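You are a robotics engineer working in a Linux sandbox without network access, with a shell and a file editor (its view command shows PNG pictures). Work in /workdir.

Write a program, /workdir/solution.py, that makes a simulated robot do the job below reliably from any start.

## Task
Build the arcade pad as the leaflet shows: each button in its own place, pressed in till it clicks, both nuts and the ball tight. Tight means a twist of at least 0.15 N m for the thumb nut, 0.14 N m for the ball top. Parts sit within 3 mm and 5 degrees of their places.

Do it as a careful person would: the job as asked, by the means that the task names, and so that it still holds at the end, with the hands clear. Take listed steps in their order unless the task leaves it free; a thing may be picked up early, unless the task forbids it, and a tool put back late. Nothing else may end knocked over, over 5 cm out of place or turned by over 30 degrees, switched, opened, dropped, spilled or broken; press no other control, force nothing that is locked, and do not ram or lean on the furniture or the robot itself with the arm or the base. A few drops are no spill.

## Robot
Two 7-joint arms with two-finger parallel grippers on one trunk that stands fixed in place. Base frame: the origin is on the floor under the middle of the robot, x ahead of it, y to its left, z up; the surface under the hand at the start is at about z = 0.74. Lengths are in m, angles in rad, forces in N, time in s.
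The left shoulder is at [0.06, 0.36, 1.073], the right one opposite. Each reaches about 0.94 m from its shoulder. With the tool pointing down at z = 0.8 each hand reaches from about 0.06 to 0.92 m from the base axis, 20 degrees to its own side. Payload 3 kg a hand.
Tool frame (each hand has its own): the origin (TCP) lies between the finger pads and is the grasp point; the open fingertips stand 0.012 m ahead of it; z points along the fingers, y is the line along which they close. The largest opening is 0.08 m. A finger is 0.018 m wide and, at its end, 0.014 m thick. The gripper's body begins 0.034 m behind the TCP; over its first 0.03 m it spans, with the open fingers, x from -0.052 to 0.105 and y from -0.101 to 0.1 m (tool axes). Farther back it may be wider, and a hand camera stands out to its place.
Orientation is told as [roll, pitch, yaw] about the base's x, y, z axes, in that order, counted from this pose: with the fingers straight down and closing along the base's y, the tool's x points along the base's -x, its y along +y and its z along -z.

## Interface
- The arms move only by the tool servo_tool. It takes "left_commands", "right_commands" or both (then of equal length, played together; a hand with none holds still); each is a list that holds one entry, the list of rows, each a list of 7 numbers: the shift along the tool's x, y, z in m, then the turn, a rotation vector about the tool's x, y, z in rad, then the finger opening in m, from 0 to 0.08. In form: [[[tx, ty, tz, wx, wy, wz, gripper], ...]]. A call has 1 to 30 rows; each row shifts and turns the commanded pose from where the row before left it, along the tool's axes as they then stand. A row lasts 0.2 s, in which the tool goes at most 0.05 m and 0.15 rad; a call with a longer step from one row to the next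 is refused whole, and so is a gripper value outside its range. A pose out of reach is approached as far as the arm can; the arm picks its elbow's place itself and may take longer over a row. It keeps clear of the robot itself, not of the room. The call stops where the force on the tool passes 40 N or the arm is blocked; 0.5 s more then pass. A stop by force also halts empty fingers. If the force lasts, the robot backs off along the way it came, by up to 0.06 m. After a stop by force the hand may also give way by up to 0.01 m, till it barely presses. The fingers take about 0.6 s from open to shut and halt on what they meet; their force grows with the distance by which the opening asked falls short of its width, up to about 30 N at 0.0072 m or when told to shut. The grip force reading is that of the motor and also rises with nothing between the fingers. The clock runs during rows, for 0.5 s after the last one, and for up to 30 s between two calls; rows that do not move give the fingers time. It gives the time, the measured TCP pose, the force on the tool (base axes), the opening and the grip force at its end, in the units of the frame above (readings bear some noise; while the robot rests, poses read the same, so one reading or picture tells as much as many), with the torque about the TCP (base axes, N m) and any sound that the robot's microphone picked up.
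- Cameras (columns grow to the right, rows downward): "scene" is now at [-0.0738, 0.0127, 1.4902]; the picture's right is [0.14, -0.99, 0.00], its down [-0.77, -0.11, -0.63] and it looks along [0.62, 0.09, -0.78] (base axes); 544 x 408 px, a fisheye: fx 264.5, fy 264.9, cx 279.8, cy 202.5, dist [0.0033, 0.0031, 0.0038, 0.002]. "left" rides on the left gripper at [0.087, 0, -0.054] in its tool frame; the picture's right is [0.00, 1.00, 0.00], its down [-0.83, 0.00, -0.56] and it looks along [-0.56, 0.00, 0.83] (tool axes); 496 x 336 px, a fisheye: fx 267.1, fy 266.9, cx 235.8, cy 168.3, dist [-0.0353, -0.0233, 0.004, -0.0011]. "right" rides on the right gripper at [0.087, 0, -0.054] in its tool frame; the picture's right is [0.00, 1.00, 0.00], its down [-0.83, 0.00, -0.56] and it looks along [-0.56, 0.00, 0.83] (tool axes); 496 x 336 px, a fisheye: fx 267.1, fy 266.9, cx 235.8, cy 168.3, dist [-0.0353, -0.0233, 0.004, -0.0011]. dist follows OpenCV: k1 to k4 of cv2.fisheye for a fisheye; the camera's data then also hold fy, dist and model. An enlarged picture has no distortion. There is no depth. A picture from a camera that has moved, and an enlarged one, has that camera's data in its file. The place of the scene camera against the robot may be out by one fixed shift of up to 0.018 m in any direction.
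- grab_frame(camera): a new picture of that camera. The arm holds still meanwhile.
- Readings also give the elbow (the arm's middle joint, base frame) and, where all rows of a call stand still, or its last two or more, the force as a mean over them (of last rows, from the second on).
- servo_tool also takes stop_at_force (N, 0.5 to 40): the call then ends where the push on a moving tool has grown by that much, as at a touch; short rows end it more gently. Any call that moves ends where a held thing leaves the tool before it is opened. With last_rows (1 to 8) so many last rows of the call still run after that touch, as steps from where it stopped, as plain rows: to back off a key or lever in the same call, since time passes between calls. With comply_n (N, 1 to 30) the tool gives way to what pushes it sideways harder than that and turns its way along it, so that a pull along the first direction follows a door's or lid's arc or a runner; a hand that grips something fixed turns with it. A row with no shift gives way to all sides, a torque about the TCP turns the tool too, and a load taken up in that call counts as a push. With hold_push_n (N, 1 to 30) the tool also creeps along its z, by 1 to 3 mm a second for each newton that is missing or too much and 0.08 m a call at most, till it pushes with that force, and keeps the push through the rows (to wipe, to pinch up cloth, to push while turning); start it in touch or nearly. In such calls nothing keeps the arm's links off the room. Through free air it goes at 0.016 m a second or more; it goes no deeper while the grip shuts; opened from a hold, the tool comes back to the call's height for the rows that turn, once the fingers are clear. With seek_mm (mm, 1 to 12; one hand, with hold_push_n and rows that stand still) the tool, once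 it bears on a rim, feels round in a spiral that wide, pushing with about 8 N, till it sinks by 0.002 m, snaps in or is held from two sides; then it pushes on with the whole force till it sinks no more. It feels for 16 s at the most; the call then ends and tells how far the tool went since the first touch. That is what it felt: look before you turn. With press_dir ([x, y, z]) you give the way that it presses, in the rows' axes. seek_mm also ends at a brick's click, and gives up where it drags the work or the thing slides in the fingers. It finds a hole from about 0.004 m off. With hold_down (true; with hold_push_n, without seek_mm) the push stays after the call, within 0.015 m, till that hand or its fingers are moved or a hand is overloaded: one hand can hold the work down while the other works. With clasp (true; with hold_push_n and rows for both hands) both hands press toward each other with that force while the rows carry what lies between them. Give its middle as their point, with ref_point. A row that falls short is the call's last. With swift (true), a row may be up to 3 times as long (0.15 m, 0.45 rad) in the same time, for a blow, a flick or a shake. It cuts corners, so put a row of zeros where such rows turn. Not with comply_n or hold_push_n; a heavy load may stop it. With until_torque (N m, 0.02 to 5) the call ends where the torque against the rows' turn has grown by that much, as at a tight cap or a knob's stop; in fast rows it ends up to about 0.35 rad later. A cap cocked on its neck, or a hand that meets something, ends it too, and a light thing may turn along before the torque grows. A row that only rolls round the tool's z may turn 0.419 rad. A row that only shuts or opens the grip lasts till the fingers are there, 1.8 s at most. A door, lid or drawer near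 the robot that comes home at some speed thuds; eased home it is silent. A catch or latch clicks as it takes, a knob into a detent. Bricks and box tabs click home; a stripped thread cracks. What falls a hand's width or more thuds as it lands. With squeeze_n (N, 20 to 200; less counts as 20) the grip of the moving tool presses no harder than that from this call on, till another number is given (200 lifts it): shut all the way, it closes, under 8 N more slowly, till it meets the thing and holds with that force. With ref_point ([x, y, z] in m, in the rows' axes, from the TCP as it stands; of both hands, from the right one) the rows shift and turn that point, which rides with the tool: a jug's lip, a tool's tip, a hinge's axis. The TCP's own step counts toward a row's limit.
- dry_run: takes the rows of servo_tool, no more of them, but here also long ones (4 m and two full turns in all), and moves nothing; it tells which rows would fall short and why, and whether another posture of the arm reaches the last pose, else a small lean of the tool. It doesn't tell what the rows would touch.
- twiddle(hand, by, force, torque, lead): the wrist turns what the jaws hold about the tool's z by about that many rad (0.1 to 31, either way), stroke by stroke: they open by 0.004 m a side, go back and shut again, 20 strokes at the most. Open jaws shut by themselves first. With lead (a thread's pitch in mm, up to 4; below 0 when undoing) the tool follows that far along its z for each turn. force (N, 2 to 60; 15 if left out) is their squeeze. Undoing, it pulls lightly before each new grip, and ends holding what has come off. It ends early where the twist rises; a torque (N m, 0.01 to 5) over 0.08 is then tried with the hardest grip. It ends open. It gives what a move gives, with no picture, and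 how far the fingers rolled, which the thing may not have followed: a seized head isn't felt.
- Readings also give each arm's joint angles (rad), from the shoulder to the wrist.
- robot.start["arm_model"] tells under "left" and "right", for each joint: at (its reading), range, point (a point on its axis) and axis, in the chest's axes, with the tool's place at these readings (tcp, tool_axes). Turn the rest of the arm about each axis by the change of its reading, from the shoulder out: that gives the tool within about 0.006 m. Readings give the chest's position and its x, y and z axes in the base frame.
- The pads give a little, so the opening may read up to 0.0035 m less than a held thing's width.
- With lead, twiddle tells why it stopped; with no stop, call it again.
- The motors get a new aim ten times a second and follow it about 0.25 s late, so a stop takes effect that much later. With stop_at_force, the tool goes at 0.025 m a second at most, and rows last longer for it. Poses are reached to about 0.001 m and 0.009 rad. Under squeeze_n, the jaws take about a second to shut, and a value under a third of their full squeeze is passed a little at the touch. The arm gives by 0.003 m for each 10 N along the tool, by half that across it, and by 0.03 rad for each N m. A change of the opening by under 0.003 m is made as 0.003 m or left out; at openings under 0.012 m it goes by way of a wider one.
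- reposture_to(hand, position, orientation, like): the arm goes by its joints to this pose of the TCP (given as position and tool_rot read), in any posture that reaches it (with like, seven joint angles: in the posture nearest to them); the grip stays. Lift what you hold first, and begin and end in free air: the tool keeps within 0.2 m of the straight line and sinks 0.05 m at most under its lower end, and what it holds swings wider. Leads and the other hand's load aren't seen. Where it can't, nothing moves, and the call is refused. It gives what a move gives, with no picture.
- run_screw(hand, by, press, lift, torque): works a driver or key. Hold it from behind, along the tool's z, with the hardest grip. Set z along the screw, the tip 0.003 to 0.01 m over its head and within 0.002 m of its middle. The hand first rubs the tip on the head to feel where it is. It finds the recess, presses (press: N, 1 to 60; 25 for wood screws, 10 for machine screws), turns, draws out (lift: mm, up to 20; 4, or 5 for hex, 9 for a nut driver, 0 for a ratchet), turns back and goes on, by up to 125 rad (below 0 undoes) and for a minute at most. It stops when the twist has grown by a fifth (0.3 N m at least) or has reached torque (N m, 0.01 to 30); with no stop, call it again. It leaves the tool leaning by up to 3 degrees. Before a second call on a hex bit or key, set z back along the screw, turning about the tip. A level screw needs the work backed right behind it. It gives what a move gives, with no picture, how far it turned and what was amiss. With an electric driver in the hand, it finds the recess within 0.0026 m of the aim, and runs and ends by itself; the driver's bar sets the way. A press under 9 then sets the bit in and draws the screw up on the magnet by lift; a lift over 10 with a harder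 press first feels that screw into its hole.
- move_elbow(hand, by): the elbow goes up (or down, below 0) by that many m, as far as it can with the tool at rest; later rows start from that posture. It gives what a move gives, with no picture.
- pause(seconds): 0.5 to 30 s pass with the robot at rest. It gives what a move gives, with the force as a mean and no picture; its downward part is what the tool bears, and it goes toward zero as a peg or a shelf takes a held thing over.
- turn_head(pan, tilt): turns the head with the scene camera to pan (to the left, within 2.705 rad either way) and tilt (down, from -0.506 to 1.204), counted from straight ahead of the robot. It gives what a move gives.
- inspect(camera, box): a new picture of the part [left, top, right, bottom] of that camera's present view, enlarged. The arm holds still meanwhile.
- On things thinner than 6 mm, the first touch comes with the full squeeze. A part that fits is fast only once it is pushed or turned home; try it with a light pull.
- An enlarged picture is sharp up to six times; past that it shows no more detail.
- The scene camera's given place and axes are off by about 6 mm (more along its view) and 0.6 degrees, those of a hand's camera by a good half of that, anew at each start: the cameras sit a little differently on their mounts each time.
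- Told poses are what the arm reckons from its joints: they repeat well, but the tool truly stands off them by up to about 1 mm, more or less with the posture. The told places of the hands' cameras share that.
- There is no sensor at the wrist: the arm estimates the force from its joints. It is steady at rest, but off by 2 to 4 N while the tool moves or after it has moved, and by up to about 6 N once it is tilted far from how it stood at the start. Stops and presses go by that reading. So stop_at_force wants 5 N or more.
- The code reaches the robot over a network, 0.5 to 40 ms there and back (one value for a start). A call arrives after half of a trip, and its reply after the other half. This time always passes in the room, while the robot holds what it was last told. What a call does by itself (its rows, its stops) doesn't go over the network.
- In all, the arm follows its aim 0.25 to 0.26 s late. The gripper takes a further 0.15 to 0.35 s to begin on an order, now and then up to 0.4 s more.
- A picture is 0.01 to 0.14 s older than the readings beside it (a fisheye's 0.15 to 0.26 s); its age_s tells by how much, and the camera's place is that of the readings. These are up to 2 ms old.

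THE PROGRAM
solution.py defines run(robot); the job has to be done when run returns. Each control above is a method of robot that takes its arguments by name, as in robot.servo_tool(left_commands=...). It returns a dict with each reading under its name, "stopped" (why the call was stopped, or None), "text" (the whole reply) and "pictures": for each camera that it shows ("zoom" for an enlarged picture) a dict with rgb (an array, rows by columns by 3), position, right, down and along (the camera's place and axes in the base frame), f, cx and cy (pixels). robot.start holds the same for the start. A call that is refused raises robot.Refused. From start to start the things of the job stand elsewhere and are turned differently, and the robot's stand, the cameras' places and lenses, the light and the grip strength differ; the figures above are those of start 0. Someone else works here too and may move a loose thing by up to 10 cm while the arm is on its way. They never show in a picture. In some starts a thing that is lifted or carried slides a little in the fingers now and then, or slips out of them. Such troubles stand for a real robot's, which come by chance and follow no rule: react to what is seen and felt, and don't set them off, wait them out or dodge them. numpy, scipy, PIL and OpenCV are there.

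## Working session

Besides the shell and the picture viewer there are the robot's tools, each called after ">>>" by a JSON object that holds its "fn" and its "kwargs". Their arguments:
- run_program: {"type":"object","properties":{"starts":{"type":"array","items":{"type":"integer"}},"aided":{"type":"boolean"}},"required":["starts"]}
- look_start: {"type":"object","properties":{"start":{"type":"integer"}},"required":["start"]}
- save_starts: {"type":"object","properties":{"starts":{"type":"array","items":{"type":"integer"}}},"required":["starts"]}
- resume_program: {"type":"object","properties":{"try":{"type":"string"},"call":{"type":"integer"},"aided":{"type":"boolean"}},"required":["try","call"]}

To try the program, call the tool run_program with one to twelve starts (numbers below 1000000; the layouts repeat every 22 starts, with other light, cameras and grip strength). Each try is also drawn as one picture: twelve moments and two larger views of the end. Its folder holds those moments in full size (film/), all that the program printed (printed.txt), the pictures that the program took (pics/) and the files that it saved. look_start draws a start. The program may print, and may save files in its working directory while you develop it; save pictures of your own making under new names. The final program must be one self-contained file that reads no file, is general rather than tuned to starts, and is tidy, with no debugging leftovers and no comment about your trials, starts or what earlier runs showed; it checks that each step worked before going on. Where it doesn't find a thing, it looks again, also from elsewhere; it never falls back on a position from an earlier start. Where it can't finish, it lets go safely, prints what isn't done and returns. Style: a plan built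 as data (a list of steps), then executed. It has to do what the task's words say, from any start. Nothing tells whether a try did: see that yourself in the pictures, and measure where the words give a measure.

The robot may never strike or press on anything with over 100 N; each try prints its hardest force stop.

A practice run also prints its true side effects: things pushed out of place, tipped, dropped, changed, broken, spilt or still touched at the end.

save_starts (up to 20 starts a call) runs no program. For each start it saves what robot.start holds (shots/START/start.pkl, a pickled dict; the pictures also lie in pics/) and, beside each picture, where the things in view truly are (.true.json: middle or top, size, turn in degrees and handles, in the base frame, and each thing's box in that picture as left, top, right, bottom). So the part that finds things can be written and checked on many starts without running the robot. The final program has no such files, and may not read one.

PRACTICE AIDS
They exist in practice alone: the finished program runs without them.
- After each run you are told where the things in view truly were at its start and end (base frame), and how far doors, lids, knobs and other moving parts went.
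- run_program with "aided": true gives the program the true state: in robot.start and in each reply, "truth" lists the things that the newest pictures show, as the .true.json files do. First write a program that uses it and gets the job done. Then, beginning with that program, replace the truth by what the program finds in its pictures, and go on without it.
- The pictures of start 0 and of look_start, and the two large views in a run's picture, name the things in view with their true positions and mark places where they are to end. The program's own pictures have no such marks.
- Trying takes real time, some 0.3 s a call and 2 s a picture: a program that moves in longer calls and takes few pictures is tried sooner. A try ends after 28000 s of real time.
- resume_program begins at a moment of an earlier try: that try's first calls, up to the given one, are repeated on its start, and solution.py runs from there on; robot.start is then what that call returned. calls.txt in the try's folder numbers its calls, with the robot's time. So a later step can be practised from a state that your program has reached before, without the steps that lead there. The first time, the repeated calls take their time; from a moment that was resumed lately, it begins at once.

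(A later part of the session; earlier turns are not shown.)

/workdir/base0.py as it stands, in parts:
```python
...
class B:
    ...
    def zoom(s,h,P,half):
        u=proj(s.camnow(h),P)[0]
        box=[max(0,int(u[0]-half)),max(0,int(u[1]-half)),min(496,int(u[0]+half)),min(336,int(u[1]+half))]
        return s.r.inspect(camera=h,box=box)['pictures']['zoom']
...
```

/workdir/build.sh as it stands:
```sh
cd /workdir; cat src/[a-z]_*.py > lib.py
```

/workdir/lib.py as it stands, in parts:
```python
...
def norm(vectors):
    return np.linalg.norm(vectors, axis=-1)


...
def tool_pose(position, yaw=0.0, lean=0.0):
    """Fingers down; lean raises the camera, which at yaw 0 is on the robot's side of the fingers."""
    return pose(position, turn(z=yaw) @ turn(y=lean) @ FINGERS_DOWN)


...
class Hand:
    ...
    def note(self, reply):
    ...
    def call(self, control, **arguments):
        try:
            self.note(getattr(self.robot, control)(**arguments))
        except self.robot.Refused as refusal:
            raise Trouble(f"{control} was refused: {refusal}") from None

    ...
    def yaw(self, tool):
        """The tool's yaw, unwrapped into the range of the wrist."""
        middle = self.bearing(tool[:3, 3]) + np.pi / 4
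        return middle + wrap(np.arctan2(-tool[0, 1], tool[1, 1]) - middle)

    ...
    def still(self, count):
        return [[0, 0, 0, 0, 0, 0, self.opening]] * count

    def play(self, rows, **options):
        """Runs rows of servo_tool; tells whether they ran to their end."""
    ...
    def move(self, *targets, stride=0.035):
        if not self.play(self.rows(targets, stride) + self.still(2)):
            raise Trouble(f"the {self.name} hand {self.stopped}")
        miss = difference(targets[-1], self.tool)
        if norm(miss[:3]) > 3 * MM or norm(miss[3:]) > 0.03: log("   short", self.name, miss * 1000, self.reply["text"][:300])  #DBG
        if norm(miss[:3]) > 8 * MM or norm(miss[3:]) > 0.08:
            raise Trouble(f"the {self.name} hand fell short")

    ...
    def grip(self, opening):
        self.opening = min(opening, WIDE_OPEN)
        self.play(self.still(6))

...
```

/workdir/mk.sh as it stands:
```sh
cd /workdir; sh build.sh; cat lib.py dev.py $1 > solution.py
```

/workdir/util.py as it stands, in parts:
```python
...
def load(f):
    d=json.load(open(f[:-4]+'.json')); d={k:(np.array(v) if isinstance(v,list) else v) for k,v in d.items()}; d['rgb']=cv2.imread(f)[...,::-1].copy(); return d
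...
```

```bash
cd /workdir; cat > show.sh <<'E'
grep -a '^\[\|^Stopped\|^The arc\|^While\|Error\|Traceback' /workdir/runs/$1/printed.txt | cut -c1-${3:-150} | grep -aE "${2:-.}"
E
sh show.sh 016_start0 | head -75; sh show.sh 016_start10 'slid|TROUBLE|short|effort|!!' 120 | grep -v snap | head -40
```

```text
[6s #1] case? [667.49  69.2  787.64] 0.01 0.95
[31s #6] calibrated right [665.57  70.28 790.62] [ 1.39  0.15 -3.63]
[77s #15] calibrated left [664.66  69.56 791.36] [ 0.86 -0.28  2.21]
[98s #20] lever unit left effort 0.11 lean 0.0 from [0.51 0.24] 
[125s #21]    pick [-0.31  0.43  0.21  0.    0.    0.51] 0.89
[132s #21]    grip 8.8 [-0.62  0.16  0.38 -3.61  3.46  0.09]
[137s #22]    load [ 0.01  0.31 -0.08 -1.6   1.55  7.1 ] 0.91 284
[137s #23]    case [-0.02 -0.15  0.7  -0.33  1.35 -0.84] 0.9 797
[137s #23]    off [ 0.41 -0.15 32.1  -6.62 -0.79  9.66]
[139s #24]    load [-0.04 -0.02  0.01 -0.41  0.62  0.72] 0.89 284
[139s #25]    case [-0.13 -0.04  0.72 -0.46  1.36 -0.44] 0.88 756
[139s #25]    off [-0.12  0.4  24.24  1.81  0.89  2.17]
[147s #25]    in 0.4 [-0.2  0.8 -1. ]
[151s #26]    case [ 0.2   0.1   0.7  -0.47  1.65 -0.13] 0.92 926
[151s #27]    seated lever unit [ 0.33 -0.32  0.63  1.87  0.6  -2.85] 0.94 354
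[151s #27] lever plate left effort 3.51 lean 0.0 from [0.75 0.3 ] 
[155s #28]    pick [ 0.26 -0.19  0.48 -0.   -0.    4.81] 0.87
[163s #28]    grip 55.4 [ 0.15 -0.4  -0.08  2.38  1.52  3.44]
[168s #29]    load [-0.36  0.39  0.21 -2.04  4.36 -1.31] 0.95 266
[168s #30]    case [-0.08 -0.13  1.06 -1.63  1.25  0.09] 0.86 457
[168s #30]    off [-0.65  0.64 59.21  0.9   5.23 -6.61]
[173s #31]    load [-0.    0.03 -0.   -1.93 -0.74  0.74] 0.99 229
[173s #32]    case [ 0.16  0.24  1.04 -0.19 -0.43  1.63] 0.64 283
[173s #32]    off [ 0.77 -0.33 17.72 -1.34 -2.46  1.56]
[176s #32]    in 7.77 [ 0.9  0.5 -2.7]
[181s #33]    case [-0.15 -0.16  0.74 -1.44  1.1  -1.42] 0.93 595
[181s #34]    seated lever plate [-0.02  0.68  1.08 -1.45  8.39  1.83] 0.93 241
[181s #34] thumb nut left effort 1.16 lean 0.0 from [0.6  0.36] 
[184s #35]    pick [ 0.3  -0.01  0.06  0.    0.   -0.  ] 0.77
[192s #35]    grip 19.9 [-0.45 -0.21  0.39  5.    1.01  7.63]
[198s #36]    load [-0.77  0.52  0.47  0.58  1.72 -0.  ] 1.0 151
[198s #37]    case [ 0.3  -0.24  0.41  0.68 -1.64  3.24] 0.82 248
[198s #37]    off [-0.54  0.86 21.4   1.99  6.79 -6.84]
[200s #38]    load [ 0.   -0.01  0.01  0.16  1.38 -0.  ] 1.0 151
[200s #39]    case [ 0.12 -0.09  0.48  1.19 -2.05  0.82] 0.82 217
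[200s #39]    off [ 0.04 -0.06 12.82  2.5  -0.09  1.23]
[204s #39]    in 6.59 [-0.6  2.1 -0.7]
[267s #39]    twiddle 5.59 31.7 2.23 clock: 267.4|left_position: [0.7112, 0.1636, 0.8195]|left_tool_rot: [-0.004, 0.009, 2.234]|left_wrist_force: [1.9
[329s #39]    twiddle 3.6 31.9 2.22 clock: 328.6|left_position: [0.7109, 0.1634, 0.8175]|left_tool_rot: [0.004, 0.014, 2.221]|left_wrist_force: [1.4, 
[393s #39]    twiddle 6.19 31.5 2.23 clock: 393.2|left_position: [0.7085, 0.165, 0.8201]|left_tool_rot: [0.004, 0.011, 2.23]|left_wrist_force: [0.6, 0
[453s #39]    twiddle 6.39 31.5 2.23 clock: 452.9|left_position: [0.7091, 0.1653, 0.8203]|left_tool_rot: [-0.002, 0.009, 2.232]|left_wrist_force: [1.2
[514s #39]    twiddle 7.79 31.5 2.24 clock: 513.9|left_position: [0.7098, 0.1648, 0.8217]|left_tool_rot: [-0.01, 0.005, 2.242]|left_wrist_force: [1.0,
[583s #39]    twiddle 9.09 31.5 -0.53 clock: 582.9|left_position: [0.7103, 0.1642, 0.823]|left_tool_rot: [0.007, -0.009, -0.529]|left_wrist_force: [1.
[609s #39]    !! left None the twist at the wrist rose to the torque asked for
[609s #39]    twiddle 9.49 31.5 -1.05 clock: 608.6|left_position: [0.7107, 0.1643, 0.8234]|left_tool_rot: [0.007, -0.005, -1.052]|left_wrist_force: [1
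[612s #40]    case [-1.08  0.52  0.55  0.12  1.07 -0.69] 0.86 806
[612s #41]    seated thumb nut [ 0.23  0.2   0.63  0.16 -0.26  0.  ] 0.92 180
[612s #41] thumb nut left effort 1.25 lean 0.0 from [0.7  0.47] 
[618s #42]    pick [ 0.54  0.02  0.15  0.   -0.    0.  ] 0.73
[626s #42]    grip 19.9 [-0.4  -0.31  0.31  6.43  2.94 -7.15]
[632s #43]    load [-0.9   0.54  0.11  0.47  1.39 -0.  ] 0.99 152
[632s #44]    case [ 0.21 -0.18  0.9  -1.41  0.96 -0.05] 0.93 559
[632s #44]    off [-1.29  0.7  21.25 -3.89 -4.42  4.4 ]
[634s #45]    load [-0.11  0.05  0.1   0.34  1.61 -0.  ] 0.98 151
[634s #46]    case [-0.04  0.01  0.73 -1.13  1.12  0.26] 0.92 520
[634s #46]    off [-0.11 -0.31 13.4   4.73 -1.46 -4.74]
[638s #46]    in 6.35 [ 1.1  1.2 -1.1]
[702s #46]    twiddle 3.72 31.7 2.01 clock: 702.0|left_position: [0.617, 0.1647, 0.8178]|left_tool_rot: [-0.006, -0.002, 2.009]|left_wrist_force: [1.1
[763s #46]    twiddle 0.42 31.9 1.99 clock: 763.0|left_position: [0.6164, 0.1643, 0.8145]|left_tool_rot: [-0.011, 0.009, 1.986]|left_wrist_force: [-0.
[798s #46]    !! left None the twist at the wrist rose to the torque asked for
[798s #46]    twiddle 0.52 31.7 -1.45 clock: 798.1|left_position: [0.6164, 0.1646, 0.8146]|left_tool_rot: [0.003, 0.0, -1.45]|left_wrist_force: [1.4, 
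[802s #47]    case [-0.01 -0.1  -0.03  2.21 -0.08  0.37] 0.84 733
[802s #48]    seated thumb nut [ 0.23  0.5   0.28 -0.93 -0.86 -0.  ] 0.93 180
[802s #48] small white button left effort 0.65 lean 0.0 from [ 0.5  -0.01] 
[810s #49]    pick [ 0.08  0.62  0.19 -0.   -0.    0.  ] 0.8
[817s #49]    grip 26.0 [ 0.31 -0.57 -0.67  0.    0.   -2.45]
[823s #50]    load [ 0.24  0.4  -0.02 -0.81 -1.59 -0.  ] 0.9 167
[823s #51]    case [ 0.05  0.67  1.17  0.03  2.74 -0.65] 0.96 466
[823s #51]    off [ 0.61  0.53 32.11 -6.67 -4.96  4.12]
[825s #52]    load [ 0.27 -0.15 -0.29  0.41  0.26 -0.  ] 0.92 168
[825s #53]    case [-0.02 -0.29  1.06 -0.18  2.94  0.42] 0.92 406
[825s #53]    off [ 0.44 -0.47 23.99  2.34 -3.43 -5.06]
[829s #53]    in 13.1 [1.1 1.7 0.7]
[834s #54]    case [ 0.19  0.04  0.88 -0.55  1.75 -0.91] 0.99 593
[834s #55]    seated small white button [0.18 0.04 1.77 0.16 0.51 0.  ] 0.94 151
[96s #20] lever unit left effort 0.11 lean 0.0 from [0.52 0.42] 
[167s #27]    short left [ 1.2 -1.9  3.3  0.   0.   0. ] clock: 166.9
[171s #28]    slid [ 1.22  7.86  0.46 -0.   -0.   -1.47] [ 0.52  8.98 -0.  ]
[186s #28]    short left [ 1.5  -1.    3.9  -1.    0.06 -0.  ] clock: 186.4
[190s #29]    slid [ 0.93  8.18  0.24 -0.    0.    1.29] [ 0.54  8.98 -0.  ]
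[190s #29] lever plate left effort 3.41 lean 0.0 from [0.68 0.4 ] 
[221s #36] thumb nut left effort 1.18 lean 0.0 from [0.6  0.64] 
[507s #41]    !! left None the twist at the wrist rose to the torque asked for
[511s #43] thumb nut left effort 1.19 lean 0.0 from [0.55 0.6 ] 
[537s #49]    slid? [ -0.79  -0.12  -0.22 -33.23 -50.58   0.82] 0.98
[537s #50] TROUBLE the thumb nut does not go in
[555s #51] thumb nut left effort 1.17 lean 0.0 from [0.49 0.51] 
[570s #52]    !! left None stopped in row 8 (left hand): the held thing left the tool; the commanded pose is now the mea
[570s #52] TROUBLE the left hand stopped in row 8 (left hand): the held thing left the tool; the commanded pose is now t
[582s #54] thumb nut left effort 1.2 lean 0.0 from [0.54 0.41] 
[995s #59]    !! left None the twist at the wrist rose to the torque asked for
[999s #61] small white button right effort 2.06 lean -0.2 from [ 0.8  -0.28] 
[1024s #62] TROUBLE the small white button is not between the fingers
[1037s #64] small white button right effort 2.3 lean -0.2 from [ 0.86 -0.26] 
[1098s #81] TROUBLE the small white button does not go in
[1114s #82] small white button left effort 0.52 lean 0.0 from [0.5  0.16] 
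[1170s #91] small white button right effort 6.27 lean 0.8 from [ 0.89 -0.04] relay
[1208s #93]    slid? [ 1.27 -0.54 -0.55 -2.05 -7.65  0.79] 0.94
[1217s #93] small white button left effort 0.63 lean 0.0 from [0.49 0.15] 
[1267s #102] small orange button left effort 0.69 lean 0.0 from [ 0.54 -0.06] 
[1309s #111] large red button left effort 0.52 lean 0.0 from [ 0.53 -0.15] 
[1352s #120] large red button left effort 0.6 lean 0.0 from [0.51 0.28] 
[1392s #129] large yellow button right effort 0.76 lean 0.0 from [ 0.74 -0.19] 
[1417s #130]    short right [-36.25 110.76 -10.86   2.26  -2.85 433.66] clock: 1417.0
[1417s #130] TROUBLE the right hand fell short
[1434s #131] large yellow button left effort 0.71 lean 0.0 from [ 0.55 -0.11] 
[1492s #144] large yellow button left effort 1.7 lean 0.0 from [0.81 0.14] 
[1557s #165] large green button right effort 0.66 lean 0.0 from [ 0.63 -0.09] 
[1584s #166]    short right [  2.27  46.09 -11.22  -2.97   5.68 119.15] clock: 1583.7
[1584s #166] TROUBLE the right hand fell short
[1602s #167] large green button right effort 0.62 lean 0.0 from [ 0.54 -0.11] 
[1620s #168]    short right [ 19.23  35.16 -10.2    5.99   3.77 179.2 ] clock: 1620.4
[1620s #168] TROUBLE the right hand fell short
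[1639s #169] large green button right effort 0.62 lean 0.0 from [ 0.55 -0.13] 
[1658s #170]    short right [ 16.27  37.58 -10.53   4.43  -3.07 174.78] clock: 1657.8
```

```bash
cd /workdir; grep -a -m1 -A24 'short left' runs/016_start0/printed.txt | cut -c1-200 | head -12;  grep -a -m1 -A9 'short right' runs/016_start10/printed.txt | cut -c1-200 | head -3; tail -32 runs/016_start0/calls.txt | cut -c1-260 | head -22
```

```text
[1323s #142]    short left [ 55.06 -74.33 -32.23 -16.07 -30.47 399.69] clock: 1323.2
left_position: [0.7692, 0.1114, 0.8627]
left_tool_rot: [0.004, 0.216, 2.343]
left_wrist_force: [1.1, 1.3, -1.4]
left_moment: [0.03, 0.17, -0.05]
left_gripper_width: 0.0399
left_grip_force: 0.0
left_joint angles: [1.117, 1.332, -1.278, 1.408, 1.477, 1.223, 2.065]
left_elbow: [0.268, 0.1
[1323s #142] TROUBLE the left hand fell short
[1328s #142]    short left [ 0.2   1.   40.5  -1.36  1.4  -0.43] clock: 1328.4
left_position: [0.7694, 0.108, 0.8827]
[1417s #130]    short right [-36.25 110.76 -10.86   2.26  -2.85 433.66] clock: 1417.0
left_position: [0.4481, 0.5287, 1.0527]
left_tool_rot: [0.0, -0.007, 0.003]
373 1262.2 s inspect
374 1266.2 s servo_tool
375 1268.1 s servo_tool
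376 1270.2 s servo_tool
377 1270.2 s inspect
378 1270.3 s inspect
379 1272.5 s servo_tool
380 1274.5 s servo_tool
381 1277.7 s servo_tool
382 1278.6 s servo_tool
383 1279.9 s servo_tool
384 1281.6 s servo_tool
385 1281.7 s inspect
386 1281.8 s inspect
387 1316.9 s servo_tool
388 1323.2 s servo_tool
389 1325.1 s servo_tool
390 1327.2 s servo_tool
391 1328.4 s servo_tool
392 1329.5 s servo_tool
393 1331.6 s servo_tool
394 1332.6 s servo_tool
```

```bash
cd /workdir; sh show.sh 016_start10 . 110 | awk '/^\[1037s/,/^\[1114s/' | cut -c1-100; for s in 10 2; do sh show.sh 016_start$s twiddle 48| tr '\n' ' '; echo; done; for s in 0 10 2; do sh show.sh 016_start$s 'press' 80 | awk '{printf "%s %s %s | ", $1,$(NF-3),$NF}'; echo; done; sh show.sh 016_start10 . 130 | awk '/^\[511s/,/^\[582s/'
```

```text
[1037s #64] found again small white button [ 863.98 -262.22  739.95] [ 0.8  -0.28  0.74]
[1037s #64] small white button right effort 2.3 lean -0.2 from [ 0.86 -0.26] 
[1050s #65]    pick [-0.01 -0.12  0.08  0.   -0.   -0.  ] 0.79
[1058s #65]    grip 26.0 [-0.38 -1.65 -0.43 -4.74 -1.59  1.85]
[1065s #66]    load [-0.1   0.3  -0.16  1.27 -1.48 -0.  ] 0.85 170
[1065s #67]    case [-0.62  0.11  0.68 -0.79  1.52 -0.61] 0.93 476
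[1065s #67]    off [ 1.09  0.99 34.18  6.68 -0.68 -3.84]
[1067s #68]    load [ 1.05  0.62 -0.54  1.25 -3.34  0.  ] 0.9 170
[1067s #69]    case [ 0.33  0.14  0.5  -0.05  1.56  0.81] 0.91 434
[1067s #69]    off [ 1.26  0.73 23.53 -1.81 -5.02  3.9 ]
[1071s #69]    in 18.0 [-2.3  0.3  0.1]
[1073s #70]    load [-0.03  0.07  0.1   2.18 -2.52 -0.  ] 0.93 170
[1073s #71]    case [-0.3  -0.12  0.63 -0.8   1.14 -1.  ] 0.92 482
[1073s #71]    off [-0.56  0.49 33.1   8.58  2.3   3.84]
[1076s #72]    load [ 0.1  -0.01  0.03  0.84 -3.04 -0.  ] 0.88 171
[1076s #73]    case [ 0.05 -0.26  0.54 -0.76  1.6   0.16] 0.89 446
[1076s #73]    off [ 0.17 -0.56 24.44  0.53 -2.34  3.33]
[1080s #73]    in 18.04 [-0.7  0.4 -1.3]
[1081s #74]    load [ 0.04  0.09  0.    1.5  -1.91  0.  ] 0.9 170
[1081s #75]    case [ 0.07  0.2   0.48 -1.22  1.42 -0.51] 0.93 481
[1081s #75]    off [-0.66  0.03 33.39  2.    0.35  1.21]
[1084s #76]    load [-0.03 -0.08  0.07  0.41 -1.77 -0.  ] 0.9 170
[1084s #77]    case [-0.   -0.13  0.69 -0.5   1.39  0.4 ] 0.9 437
[1084s #77]    off [-0.02 -0.35 23.28  1.83 -1.3   0.87]
[1088s #77]    in 17.76 [ 2.1  0.8 -0.3]
[1090s #78]    load [-0.05  0.03 -0.03  2.88 -2.31 -0.  ] 0.93 170
[1090s #79]    case [-0.05  0.02  0.19 -1.19  1.56 -0.64] 0.95 482
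[1090s #79]    off [-0.62  0.13 34.06 -4.32  2.76  1.89]
[1092s #80]    load [ 0.16  0.06 -0.02  1.44 -2.86 -0.  ] 0.85 170
[1092s #81]    case [ 0.02  0.11  0.32 -1.05  1.38  0.74] 0.93 436
[1092s #81]    off [ 0.32  0.1  23.66  2.4  -3.19 -4.69]
[1096s #81]    in 18.52 [-0.4 -0.8 -0.9]
[1098s #81] TROUBLE the small white button does not go in
[1105s #82]    load [-0.1   0.03  0.17  1.65 -3.9   0.  ] 0.91 169
[1110s #82]    down [ 0.96  0.66  0.15  2.07 -4.27 -1.29]
[1114s #82] small white button left effort 0.52 lean 0.0 from [0.5  0.16] 
[310s #41]    twiddle 5.89 31.9 2.28 clock: 310. [372s #41]    twiddle 3.69 31.9 2.27 clock: 371. [433s #41]    twiddle 2.89 31.9 -2.04 clock: 433 [507s #41]    twiddle 4.29 31.3 -0.46 clock: 507 [670s #59]    twiddle 3.3 31.9 2.09 clock: 669.9 [731s #59]    twiddle -0.41 31.9 2.09 clock: 731 [808s #59]    twiddle 0.1 31.9 -0.36 clock: 808. [885s #59]    twiddle 2.09 31.9 -1.97 clock: 885 [956s #59]    twiddle 5.39 31.6 2.22 clock: 956. [995s #59]    twiddle 6.5 31.6 -1.65 clock: 995. 
[268s #39]    twiddle 3.41 32.2 2.36 clock: 268. [329s #39]    twiddle 0.51 32.2 2.35 clock: 329. [393s #39]    twiddle 1.11 31.8 2.04 clock: 392. [456s #39]    twiddle 1.4 31.8 -1.62 clock: 456. [525s #39]    twiddle 3.1 31.8 -1.18 clock: 525. [617s #46]    twiddle 4.0 31.8 2.12 clock: 617.0 [678s #46]    twiddle 1.39 31.8 2.11 clock: 678. [740s #46]    twiddle 0.49 31.8 -0.41 clock: 739 [800s #46]    twiddle 1.59 31.8 1.21 clock: 799. 
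[842s 1.51] 3.3] | [890s 1.41] 1.3] | [930s [-1.1 ] | [972s 0.61] 1.1] | [1014s 2.45] 1.8] | [1058s 0.91] 1.2] | [1110s 1.11] 2.7] | [1168s 0.71] 1.4] | [1214s 1.01] 3.2] | [1279s 0.71] 4.1] | 
[1167s 1.07] 2.3] | [1264s 1.27] -1.1] | [1305s 1.27] 2.8] | [1348s 0.57] 2.8] | [1389s 0.57] 2.8] | [1489s 0.67] 1.9] | [1554s 0.77] 0.5] | 
[851s [ 5.3] | [912s [ 1.7] | [954s [ 4.1] | [996s [ 0.3] | [1039s ] 2.5] | [1083s 0.51] 0.3] | [1151s [ -2.1] | [1204s [ 3.8] | [1300s [ -1.4] | [1348s [ 2.4] | [1418s [ 0.8] | 
[511s #42]    case [-0.37 -1.01  0.09 -1.73  1.43  1.64] 0.95 633
[511s #43]    seated thumb nut [ 0.04  0.24  0.42 -0.37  0.19  0.  ] 0.86 180
[511s #43] thumb nut left effort 1.19 lean 0.0 from [0.55 0.6 ] 
[516s #44]    pick [ 0.09 -0.18 -0.06 -0.    0.    0.  ] 0.73
[524s #44]    grip 19.9 [ 0.47  0.18  0.9   0.58 -2.94 -2.64]
[530s #45]    load [-0.06  0.25  0.48  0.4   2.34 -0.  ] 1.0 138
[530s #46]    case [-0.14  0.17  0.15 -0.96  0.03  0.18] 0.95 622
[530s #46]    off [ 1.4   0.93 23.09  1.06  3.55  2.37]
[532s #47]    load [-0.06  0.    0.01  0.62  1.49 -0.  ] 0.99 138
[532s #48]    case [ 0.1  -0.09  0.22 -1.11  0.27  0.29] 0.94 577
[532s #48]    off [-0.15 -0.71 13.02  1.64  5.04  1.76]
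[536s #48]    in 8.43 [-1.6  0.9 -0.4]
[537s #49]    load [-1.73  0.38  0.27 -0.58 -1.76  0.  ] 0.78 135
[537s #49]    slid? [ -0.79  -0.12  -0.22 -33.23 -50.58   0.82] 0.98
[537s #50]    case [-0.09  0.22  0.33 -0.81  0.45 -0.4 ] 0.95 626
[537s #50]    off [ -1.32  -0.51  21.99 -36.58 -51.27  -4.17]
[537s #50] TROUBLE the thumb nut does not go in
[546s #51]    load [ 0.01  0.02 -0.01  0.12 -0.09  0.  ] 0.96 139
[551s #51]    down [-0.12 -0.33  0.15 -2.37  5.7  -0.1 ]
[555s #51] thumb nut left effort 1.17 lean 0.0 from [0.49 0.51] 
[558s #52]    pick [ 0.61  0.28 -0.03 -0.    0.   -0.  ] 0.72
[565s #52]    grip 19.6 [-0.33 -0.73  0.3  -2.15 -2.9   2.74]
[570s #52]    !! left None stopped in row 8 (left hand): the held thing left the tool; the commanded pose is now the measured one
[570s #52] TROUBLE the left hand stopped in row 8 (left hand): the held thing left the tool; the commanded pose is now the measure
[582s #54] found again thumb nut [542.44 407.69 739.85] [0.56 0.37 0.85]
```

```bash
cd /workdir; grep -aE "^tw|nut \[|yaw|^on" runs/011_start0/printed.txt runs/012_start0/printed.txt | cut -d: -f2- | cut -c1-260; cat > pics.py <<'E'
import sys,glob,cv2,numpy as np
run=sys.argv[1]; F=sorted(glob.glob(f'/workdir/runs/{run}/pics/*zoom.png'),key=lambda f:int(f.split('/')[-1].split('_')[0]))
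ims=[cv2.resize(cv2.imread(F[int(n)-1]),(400,400))[::-1,::-1] for n in sys.argv[2:]]; c=min(4,len(ims)); ims+=[ims[0]*0]*(-len(ims)%c)
cv2.imwrite('/workdir/m.png',np.vstack([np.hstack(ims[i:i+c]) for i in range(0,len(ims),c)]))
E
python3 pics.py 016_start10 66 68 69; cp m.png m2.png; python3 pics.py 016_start2 172; python3 -c "
import cv2,numpy as np; cv2.imwrite('m.png',np.hstack([cv2.imread('m2.png'),cv2.imread('m.png')]))"
```

```text
on z 820.9 F [ 0.   1.7 -0.9] w 19.9 stopped in row 8 (left hand): the force on the tool changed  
tw z 818.4 F [ 0.1  2.8 -0.7] w 31.9  ['fingers rolled: 19.897', 'strokes: 7']
   yaw 2.082 62.5
   nut [ 0.07 -1.49  3.75] 0.9828815977175466
tw z 815.4 F [-0.5  1.5 -1.2] w 31.9  ['fingers rolled: 15.708', 'strokes: 6']
   yaw 2.0729999999999995 60.30000000000001
   nut [-0.51 -1.51  0.98] 0.9871611982881598
on z 973.2 F [ 0.9  2.6 -0.5] w 0.0  
tw z 973.2 F [ 0.9  2.4 -0.2] w 0.0 the jaws are shut, and hold nothing ['fingers rolled: 0.0', 'strokes: 0', 'stopped: the jaws are shut, and hold nothing']
   yaw 1.5729900000283341 2.1999999999999886
   nut [  0.     0.   158.82] 0.0
tw z 973.2 F [ 1.   2.7 -0.5] w 0.0 the jaws are shut, and hold nothing ['fingers rolled: 0.0', 'strokes: 0', 'stopped: the jaws are shut, and hold nothing']
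   yaw 1.5729900000283341 2.0
   nut [  0.     0.   158.82] 0.0
tw z 973.2 F [ 0.7  2.6 -0.3] w 0.0 the jaws are shut, and hold nothing ['fingers rolled: 0.0', 'strokes: 0', 'stopped: the jaws are shut, and hold nothing']
   yaw 1.5729900000283341 2.1000000000000227
   nut [  0.     0.   158.82] 0.0
tw z 973.2 F [ 0.8  2.5 -0.2] w 0.0 the jaws are shut, and hold nothing ['fingers rolled: 0.0', 'strokes: 0', 'stopped: the jaws are shut, and hold nothing']
   yaw 1.5729900000283341 2.1000000000000227
   nut [  0.     0.   158.82] 0.0
tw z 815.9 F [ 0.7  1.4 -1.5] w 32.1  ['fingers rolled: 12.811', 'strokes: 9']
   yaw -0.32299999999999973 77.30000000000001
   nut [-1.77 -0.13  0.57] 0.9500713266761769
tw z 817.4 F [ 1.   0.2 -0.1] w 31.7 the twist at the wrist rose to the torque asked for ['fingers rolled: 10.804', 'strokes: 7', 'stopped: the twist at the wrist rose to the torque asked for']
   yaw -0.6420000000000003 61.19999999999999
   nut [ 0.9  -0.91  1.9 ] 0.4119318181818181
on z 822.0 F [-0.3  0.3 -2.1] w 19.7 stopped in row 7 (left hand): the force on the tool changed  
tw z 819.3 F [ 1.8 -0.5 -0.3] w 31.9  ['fingers rolled: 21.118', 'strokes: 7']
   yaw 2.4290180004740134 63.200000000000045
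   nut [-0.59 -0.82  3.9 ] 0.9587482219061167
tw z 817.1 F [-0.7  0.9 -1.9] w 31.9  ['fingers rolled: 15.882', 'strokes: 6']
   yaw 2.2480720011759208 59.99999999999994
   nut [-1.15 -1.1   1.31] 0.9684813753581661
tw z 817.1 F [ 1.7  2.8 -2.6] w 31.7 the twist at the wrist rose to the torque asked for ['fingers rolled: 6.475', 'strokes: 6', 'stopped: the twist at the wrist rose to the torque asked for']
   yaw -1.1279660015923247 54.0
   nut [ 1.13 -2.74 -0.92] 0.5328671328671329
```

View /workdir/m.png

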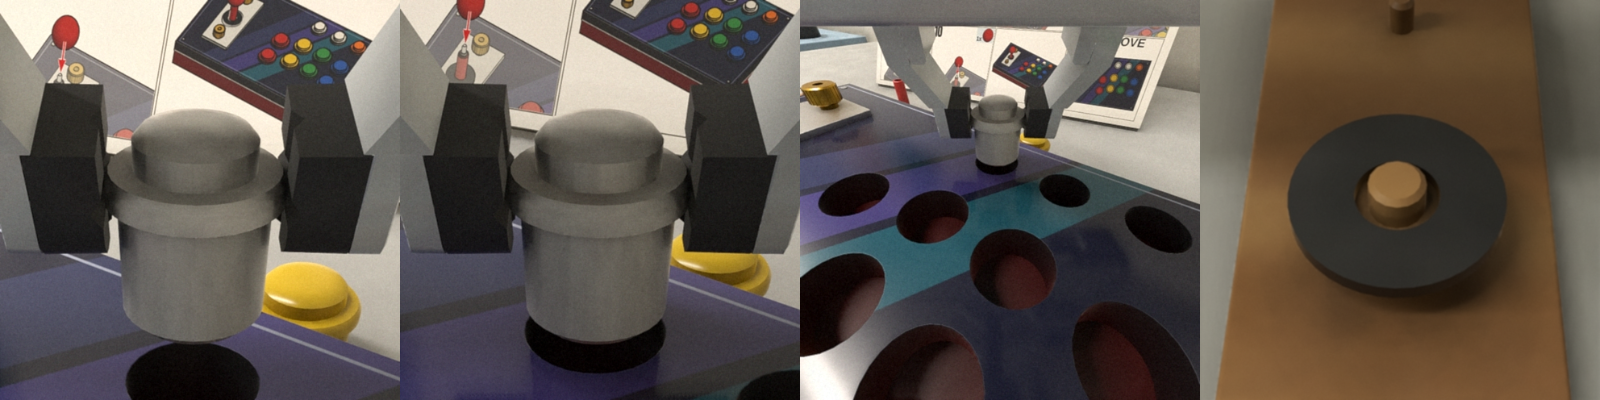

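```bash
cd /workdir
grep -n -m3 twiddle runs/016_start0/calls.txt; cat > e6.py <<'E'
def mkhand(robot,name,i):
    class R0: start=pickle.load(open(f'/workdir/shots/{i}/start.pkl','rb'))
    h=Hand(R0,name); h.robot=robot; h.note(robot.start); return h
def nut(h,name='thumb nut'):
    r=h.robot.inspect(camera=h.name,box=[150,60,330,240]); T=[t for t in r['truth'] if name in t['name']]
    t=min(T,key=lambda t:norm(np.array(t['centre'][:2])-h.tool[:2,3])); return f"nut z {t['centre'][2]*1000:.1f} yaw {t['yaw']:.1f} off {(np.array(t['centre'][:2])-h.tool[:2,3])*1000}"
def run(robot):
    h=mkhand(robot,'left',0); h.opening=0; z0=h.tool[2,3]; P=h.tool[:3,3].copy(); print(nut(h))
    for i in range(2):
        h.call('twiddle',hand='left',by=31,force=15,torque=.2,lead=1.0); print('tw',round(h.tool[2,3]*1000,1),h.reply['clock'],{k:v for k,v in h.reply.items() if not k.startswith(('left','right','chest','head','text','pict','truth'))},nut(h))
    h.opening=.032; z=.7915+.005+.0185
    for stroke in range(7):
        t=[t for t in h.robot.inspect(camera='left',box=[150,60,330,240])['truth'] if 'thumb nut' in t['name']]; c=min(t,key=lambda t:norm(np.array(t['centre'][:2])-P[:2]))['centre']
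        h.move(tool_pose((*c[:2],z),2.4)); h.grip(0); m0=h.reply['left_moment'][2]; print('stroke',stroke,'m0',m0,'grip',h.reply['left_grip_force'],nut(h))
        for k in range(5):
            h.play([[0,0,0,0,0,.15,0]]*4+h.still(3)); print('    ',round(h.yaw(h.tool),2),'m',h.reply['left_moment'][2],h.force,round(h.width*1000,1),nut(h))
        h.grip(.032)
E
cat > dev.py <<'E'

import pickle
E
sh mk.sh e6.py
```

```text
94:94 267.4 s twiddle
95:95 328.6 s twiddle
96:96 393.2 s twiddle
```

```bash
cd /workdir; python3 -c "
import json,glob
d=json.load(open(glob.glob('shots/0/pics/*left.true.json')[0])); print(type(d), (d if isinstance(d,list) else list(d.values())[0])[0] if not isinstance(d,dict) else {k:(v if not isinstance(v,list) else v[:1]) for k,v in d.items()})" | cut -c1-700
```

```text
<class 'dict'> {'time_s': 0.0, 'things': [{'name': 'lever unit', 'centre': [0.514, 0.237, 0.774], 'size': [0.052, 0.052, 0.069], 'yaw': 23.0, 'tilt': 0, 'foot_top_z': [0.74, 0.809], 'box': [219, 25, 275, 78]}]}
```

>>> {"fn": "resume_program", "kwargs": {"try": "016_start0", "call": 93, "aided": true}}

```text
start 0: the program ran to its end; ended at 408 s after 110 calls; force stops 0; side effects: none; picture: runs/017_start0/film.png
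truly, at the start (base frame, m): lever unit middle [0.514, 0.237, 0.774], turned 23.0 degrees; lever plate middle [0.755, 0.295, 0.756], turned -103.0 degrees; shaft sleeve middle [0.868, 0.389, 0.759], turned 29.0 degrees; dust washer middle [0.725, 0.401, 0.761], turned -90.0 degrees; thumb nut middle [0.699, 0.471, 0.748], turned -132.0 degrees; thumb nut middle [0.598, 0.359, 0.748], turned -83.0 degrees; ball top middle [0.628, 0.546, 0.756], turned 116.0 degrees; large red pushbutton middle [0.871, -0.225, 0.755], turned 130.0 degrees; large red pushbutton middle [0.658, -0.353, 0.755], turned -135.0 degrees; large yellow pushbutton middle [0.521, -0.068, 0.755], turned -70.0 degrees; large yellow pushbutton middle [0.583, -0.28, 0.755], turned 149.0 degrees; large green pushbutton middle [0.487, -0.386, 0.755], turned 113.0 degrees; large green pushbutton middle [0.671, -0.191, 0.755], turned -60.0 degrees; large blue pushbutton middle [0.826, 0.037, 0.755], turned 29.0 degrees; large blue pushbutton middle [0.492, 0.079, 0.755], turned 17.0 degrees; small white pushbutton middle [0.605, -0.148, 0.755], turned 54.0 degrees
truly, at the end (base frame, m): lever unit middle [0.667, 0.169, 0.806], turned 0.0 degrees; lever plate middle [0.667, 0.17, 0.794], turned -90.0 degrees; shaft sleeve middle [0.868, 0.389, 0.759], turned 29.0 degrees; dust washer middle [0.725, 0.401, 0.761], turned -90.0 degrees; thumb nut middle [0.699, 0.471, 0.748], turned -132.0 degrees; thumb nut middle [0.713, 0.17, 0.805], turned -95.0 degrees; ball top middle [0.628, 0.546, 0.756], turned 116.0 degrees; large red pushbutton middle [0.871, -0.225, 0.755], turned 130.0 degrees; large red pushbutton middle [0.658, -0.353, 0.755], turned -135.0 degrees; large yellow pushbutton middle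 [0.521, -0.068, 0.755], turned -70.0 degrees; large yellow pushbutton middle [0.583, -0.28, 0.755], turned 149.0 degrees; large green pushbutton middle [0.487, -0.386, 0.755], turned 113.0 degrees; large green pushbutton middle [0.671, -0.191, 0.755], turned -60.0 degrees; large blue pushbutton middle [0.826, 0.037, 0.755], turned 29.0 degrees; large blue pushbutton middle [0.492, 0.079, 0.755], turned 17.0 degrees; small white pushbutton middle [0.605, -0.148, 0.755], turned 54.0 degrees
 -0.01 [-3.4 -2.1 -1.6] 19.9 nut z 805.0 yaw -15.0 off [0.5 0.5]
     1.72 m 0.0 [-2.3 -3.  -0.9] 19.9 nut z 805.0 yaw -15.0 off [0.6 1.1]
     1.72 m -0.03 [-2.8 -2.1 -1. ] 19.9 nut z 805.0 yaw -15.0 off [0.6 1.1]
     1.72 m -0.04 [-2.7 -3.  -0.8] 19.9 nut z 805.0 yaw -15.0 off [0.6 1.1]
stroke 2 m0 -0.08 grip 30.0 nut z 805.0 yaw -15.0 off [0.8 0.1]
     1.8 m -0.08 [ 0.8  1.3 -1.4] 20.2 nut z 805.0 yaw -49.0 off [ 0.3 -0.2]
     1.72 m -0.02 [-1.7  2.  -2.3] 20.2 nut z 805.0 yaw -54.0 off [0.6 0.4]
     1.72 m 0.0 [-1.9  3.1 -2.5] 20.2 nut z 805.0 yaw -54.0 off [0.6 0.4]
     1.72 m 0.0 [-1.8  3.1 -2.6] 20.2 nut z 805.0 yaw -54.0 off [0.6 0.4]
     1.72 m -0.01 [-1.9  3.1 -2.6] 20.2 nut z 805.0 yaw -54.0 off [0.6 0.4]
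stroke 3 m0 -0.12 grip 30.3 nut z 805.0 yaw -54.0 off [0.6 0.9]
     1.8 m 0.07 [-2.7 -0.3 -1.5] 19.7 nut z 805.0 yaw -88.0 off [0.3 0.7]
     1.73 m 0.06 [ 0.2  1.3 -0.5] 19.7 nut z 805.0 yaw -91.0 off [0.4 0.4]
     1.73 m 0.08 [ 0.8  2.6 -1.3] 19.7 nut z 805.0 yaw -91.0 off [0.4 0.4]
     1.73 m 0.04 [ 1.2  3.1 -1.4] 19.7 nut z 805.0 yaw -91.0 off [0.4 0.4]
     1.73 m 0.02 [ 0.9  3.  -1.4] 19.7 nut z 805.0 yaw -91.0 off [0.4 0.4]
stroke 4 m0 -0.15 grip 29.8 nut z 805.0 yaw -91.0 off [0.9 0.5]
     1.8 m 0.06 [-3.7 -0.2 -0.8] 19.7 nut z 805.0 yaw -94.0 off [ 1.2 -0.4]
     1.73 m 0.12 [-4.5 -2.4  0. ] 19.7 nut z 805.0 yaw -94.0 off [1.1 0.2]
     1.73 m 0.1 [-5.2 -0.9 -0.3] 19.7 nut z 805.0 yaw -94.0 off [1.1 0.2]
     1.73 m 0.06 [-5.4 -0.8 -0.1] 19.7 nut z 805.0 yaw -94.0 off [1.1 0.2]
     1.73 m 0.05 [-5.3 -0.5  0.1] 19.7 nut z 805.0 yaw -94.0 off [1.1 0.2]
stroke 5 m0 -0.27 grip 29.6 nut z 805.0 yaw -94.0 off [0.6 0.9]
     1.8 m -0.09 [-2.   0.2 -0.8] 19.7 nut z 805.0 yaw -94.0 off [0.9 0.8]
     1.74 m 0.05 [-3.  -1.6 -1. ] 19.7 nut z 805.0 yaw -94.0 off [0.  1.4]
     1.74 m 0.0 [-4.1 -0.8 -0.8] 19.7 nut z 805.0 yaw -94.0 off [0.  1.4]
     1.74 m 0.08 [-2.9 -1.  -1. ] 19.7 nut z 805.0 yaw -94.0 off [0.2 1.1]
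     1.74 m 0.05 [-3.  -1.  -0.9] 19.7 nut z 805.0 yaw -94.0 off [0.2 1.1]
stroke 6 m0 -0.09 grip 30.6 nut z 805.0 yaw -94.0 off [1.1 0.6]
     1.79 m -0.32 [ 1.9  3.2 -0.9] 19.7 nut z 805.0 yaw -95.0 off [ 1.  -0.6]
     1.73 m -0.1 [ 1.   1.9 -0.5] 19.7 nut z 805.0 yaw -95.0 off [ 0.4 -0.1]
     1.73 m -0.07 [ 0.9  2.3 -0.8] 19.7 nut z 805.0 yaw -95.0 off [ 0.4 -0.1]
     1.73 m -0.17 [ 0.5  2.6 -0.9] 19.7 nut z 805.0 yaw -95.0 off [ 0.4 -0.1]
     1.73 m -0.14 [ 0.2  2.4 -1.1] 19.7 nut z 805.0 yaw -95.0 off [ 0.4 -0.1]
```

```bash
cd /workdir; head -16 runs/017_start0/printed.txt | cut -c1-220; sed -n '93,125p' runs/017_start0/calls.txt | tr '\n' ';'; cat > e7.py <<'E'
def mkhand(robot,name,i):
    class R0: start=pickle.load(open(f'/workdir/shots/{i}/start.pkl','rb'))
    h=Hand(R0,name); h.robot=robot; h.note(robot.start); return h
def run(robot):
    h=mkhand(robot,'left',0); h.opening=0
    print([l for l in robot.start['text'].split('\n') if not l.startswith(('right','chest','head'))])
    print(robot.dry_run(left_commands=[[[0,0,0,0,0,.15,0]]*4])['text'][:900])
    h.play([[0,0,0,0,0,.15,0]]*4+h.still(3)); print([l for l in h.reply['text'].split('\n') if not l.startswith(('right','chest','head'))])
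E
sh mk.sh e7.py
```

```text
nut z 811.0 yaw -83.0 off [0.7 1.4]
tw 819.3 266.1 {'stopped': None, 'clock': 266.1, 'fingers rolled': 19.722, 'strokes': 7} nut z 808.0 yaw -127.0 off [0.3 1.5]
tw 816.9 325.9 {'stopped': None, 'clock': 325.9, 'fingers rolled': 15.708, 'strokes': 6} nut z 805.0 yaw 54.0 off [0.3 1.6]
stroke 0 m0 -0.03 grip 30.3 nut z 805.0 yaw 54.0 off [0.3 0.8]
     1.8 m -0.11 [-2.8  0.4 -0.4] 19.9 nut z 805.0 yaw 22.0 off [0.3 0. ]
     1.73 m -0.12 [-4.8 -1.  -1.1] 19.7 nut z 805.0 yaw 22.0 off [0.5 0.3]
     1.73 m -0.12 [-3.5 -0.1 -1. ] 19.7 nut z 805.0 yaw 23.0 off [0.3 1.2]
     1.73 m -0.12 [-3.2 -1.2 -1. ] 19.7 nut z 805.0 yaw 23.0 off [0.3 1.2]
     1.73 m -0.12 [-2.8 -1.2 -1. ] 19.7 nut z 805.0 yaw 23.0 off [0.3 1.2]
stroke 1 m0 -0.17 grip 30.1 nut z 805.0 yaw 23.0 off [0.6 0.6]
     1.79 m 0.02 [-1.2 -1.1 -1.1] 19.9 nut z 805.0 yaw -11.0 off [0.4 0.5]
     1.72 m -0.01 [-3.4 -2.1 -1.6] 19.9 nut z 805.0 yaw -15.0 off [0.5 0.5]
     1.72 m 0.0 [-2.3 -3.  -0.9] 19.9 nut z 805.0 yaw -15.0 off [0.6 1.1]
     1.72 m -0.03 [-2.8 -2.1 -1. ] 19.9 nut z 805.0 yaw -15.0 off [0.6 1.1]
     1.72 m -0.04 [-2.7 -3.  -0.8] 19.9 nut z 805.0 yaw -15.0 off [0.6 1.1]
stroke 2 m0 -0.08 grip 30.0 nut z 805.0 yaw -15.0 off [0.8 0.1]
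93 203.5 s servo_tool;94 203.5 s inspect;95 266.1 s twiddle;96 266.1 s inspect;97 325.9 s twiddle;98 325.9 s inspect;99 326.0 s inspect;100 327.5 s servo_tool;101 329.7 s servo_tool;102 329.7 s inspect;103 331.6 s servo_tool;104 331.7 s inspect;105 332.5 s servo_tool;106 332.6 s inspect;107 333.3 s servo_tool;108 333.3 s inspect;109 334.1 s servo_tool;110 334.1 s inspect;111 334.8 s servo_tool;112 334.9 s inspect;113 337.9 s servo_tool;114 337.9 s inspect;115 340.0 s servo_tool;116 342.1 s servo_tool;117 342.2 s inspect;118 344.1 s servo_tool;119 344.1 s inspect;120 344.9 s servo_tool;121 344.9 s inspect;122 345.6 s servo_tool;123 345.7 s inspect;124 346.4 s servo_tool;125 346.4 s inspect;
```

>>> {"fn": "resume_program", "kwargs": {"try": "017_start0", "call": 105}}

```text
start 0: the program ran to its end; ended at 333 s after 2 calls; force stops 0; side effects: ap nut1 is still touched; picture: runs/018_start0/film.png
truly, at the start (base frame, m): lever unit middle [0.514, 0.237, 0.774], turned 23.0 degrees; lever plate middle [0.755, 0.295, 0.756], turned -103.0 degrees; shaft sleeve middle [0.868, 0.389, 0.759], turned 29.0 degrees; dust washer middle [0.725, 0.401, 0.761], turned -90.0 degrees; thumb nut middle [0.699, 0.471, 0.748], turned -132.0 degrees; thumb nut middle [0.598, 0.359, 0.748], turned -83.0 degrees; ball top middle [0.628, 0.546, 0.756], turned 116.0 degrees; large red pushbutton middle [0.871, -0.225, 0.755], turned 130.0 degrees; large red pushbutton middle [0.658, -0.353, 0.755], turned -135.0 degrees; large yellow pushbutton middle [0.521, -0.068, 0.755], turned -70.0 degrees; large yellow pushbutton middle [0.583, -0.28, 0.755], turned 149.0 degrees; large green pushbutton middle [0.487, -0.386, 0.755], turned 113.0 degrees; large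 green pushbutton middle [0.671, -0.191, 0.755], turned -60.0 degrees; large blue pushbutton middle [0.826, 0.037, 0.755], turned 29.0 degrees; large blue pushbutton middle [0.492, 0.079, 0.755], turned 17.0 degrees; small white pushbutton middle [0.605, -0.148, 0.755], turned 54.0 degrees
truly, at the end (base frame, m): lever unit middle [0.665, 0.165, 0.806], turned 0.0 degrees; lever plate middle [0.664, 0.166, 0.794], turned -90.0 degrees; shaft sleeve middle [0.868, 0.389, 0.759], turned 29.0 degrees; dust washer middle [0.725, 0.401, 0.761], turned -90.0 degrees; thumb nut middle [0.699, 0.471, 0.748], turned -132.0 degrees; thumb nut middle [0.711, 0.166, 0.805], turned 23.0 degrees; ball top middle [0.628, 0.546, 0.756], turned 116.0 degrees; large red pushbutton middle [0.871, -0.225, 0.755], turned 130.0 degrees; large red pushbutton middle [0.658, -0.353, 0.755], turned -135.0 degrees; large yellow pushbutton middle [0.521, -0.068, 0.755], turned -70.0 degrees; large yellow pushbutton middle [0.583, -0.28, 0.755], turned 149.0 degrees; large green pushbutton middle [0.487, -0.386, 0.755], turned 113.0 degrees; large green pushbutton middle [0.671, -0.191, 0.755], turned -60.0 degrees; large blue pushbutton middle [0.826, 0.037, 0.755], turned 29.0 degrees; large blue pushbutton middle [0.492, 0.079, 0.755], turned 17.0 degrees; small white pushbutton middle [0.605, -0.148, 0.755], turned 54.0 degrees
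['clock: 332.5', 'left_position: [0.7103, 0.1644, 0.8154]', 'left_tool_rot: [0.002, 0.0, 1.728]', 'left_wrist_force: [-4.8, -1.0, -1.1]', 'left_moment: [-0.09, 0.22, -0.12]', 'left_gripper_width: 0.0197', 'left_grip_force: 30.0', 'left_joint angles: [-0.644, 1.492, 1.395, 1.576, -1.489, 1.395, -3.639]', 'left_elbow: [0.3609, 0.485, 1.0829]', 'left hand out of reach, approached as far as the arm can: row 1 (row 1: joint 7 at its end (1 is at the shoulder); short by 0.0 m and 0.07 rad)', "left joints allow a turn about the tool's z of: [0.0, -5.76]"]
left hand would fall short: row 1, 2, 3, 4 (row 1: joint 7 at its end (1 is at the shoulder); short by 0.0 m and 0.14 rad; another posture of the arm reaches the last pose)
['clock: 333.3', 'left_position: [0.7105, 0.1646, 0.8154]', 'left_tool_rot: [0.002, 0.002, 1.728]', 'left_wrist_force: [-4.0, 1.2, -0.9]', 'left_moment: [-0.16, 0.18, -0.12]', 'left_gripper_width: 0.0197', 'left_grip_force: 29.9', 'left_joint angles: [-0.654, 1.546, 1.44, 1.574, -1.545, 1.442, -3.637]', 'left_elbow: [0.361, 0.4869, 1.0701]', 'left hand out of reach, approached as far as the arm can: row 1 (row 1: joint 7 at its end (1 is at the shoulder); short by 0.0 m and 0.14 rad)', "left joints allow a turn about the tool's z of: [0.0, -5.76]"]
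```

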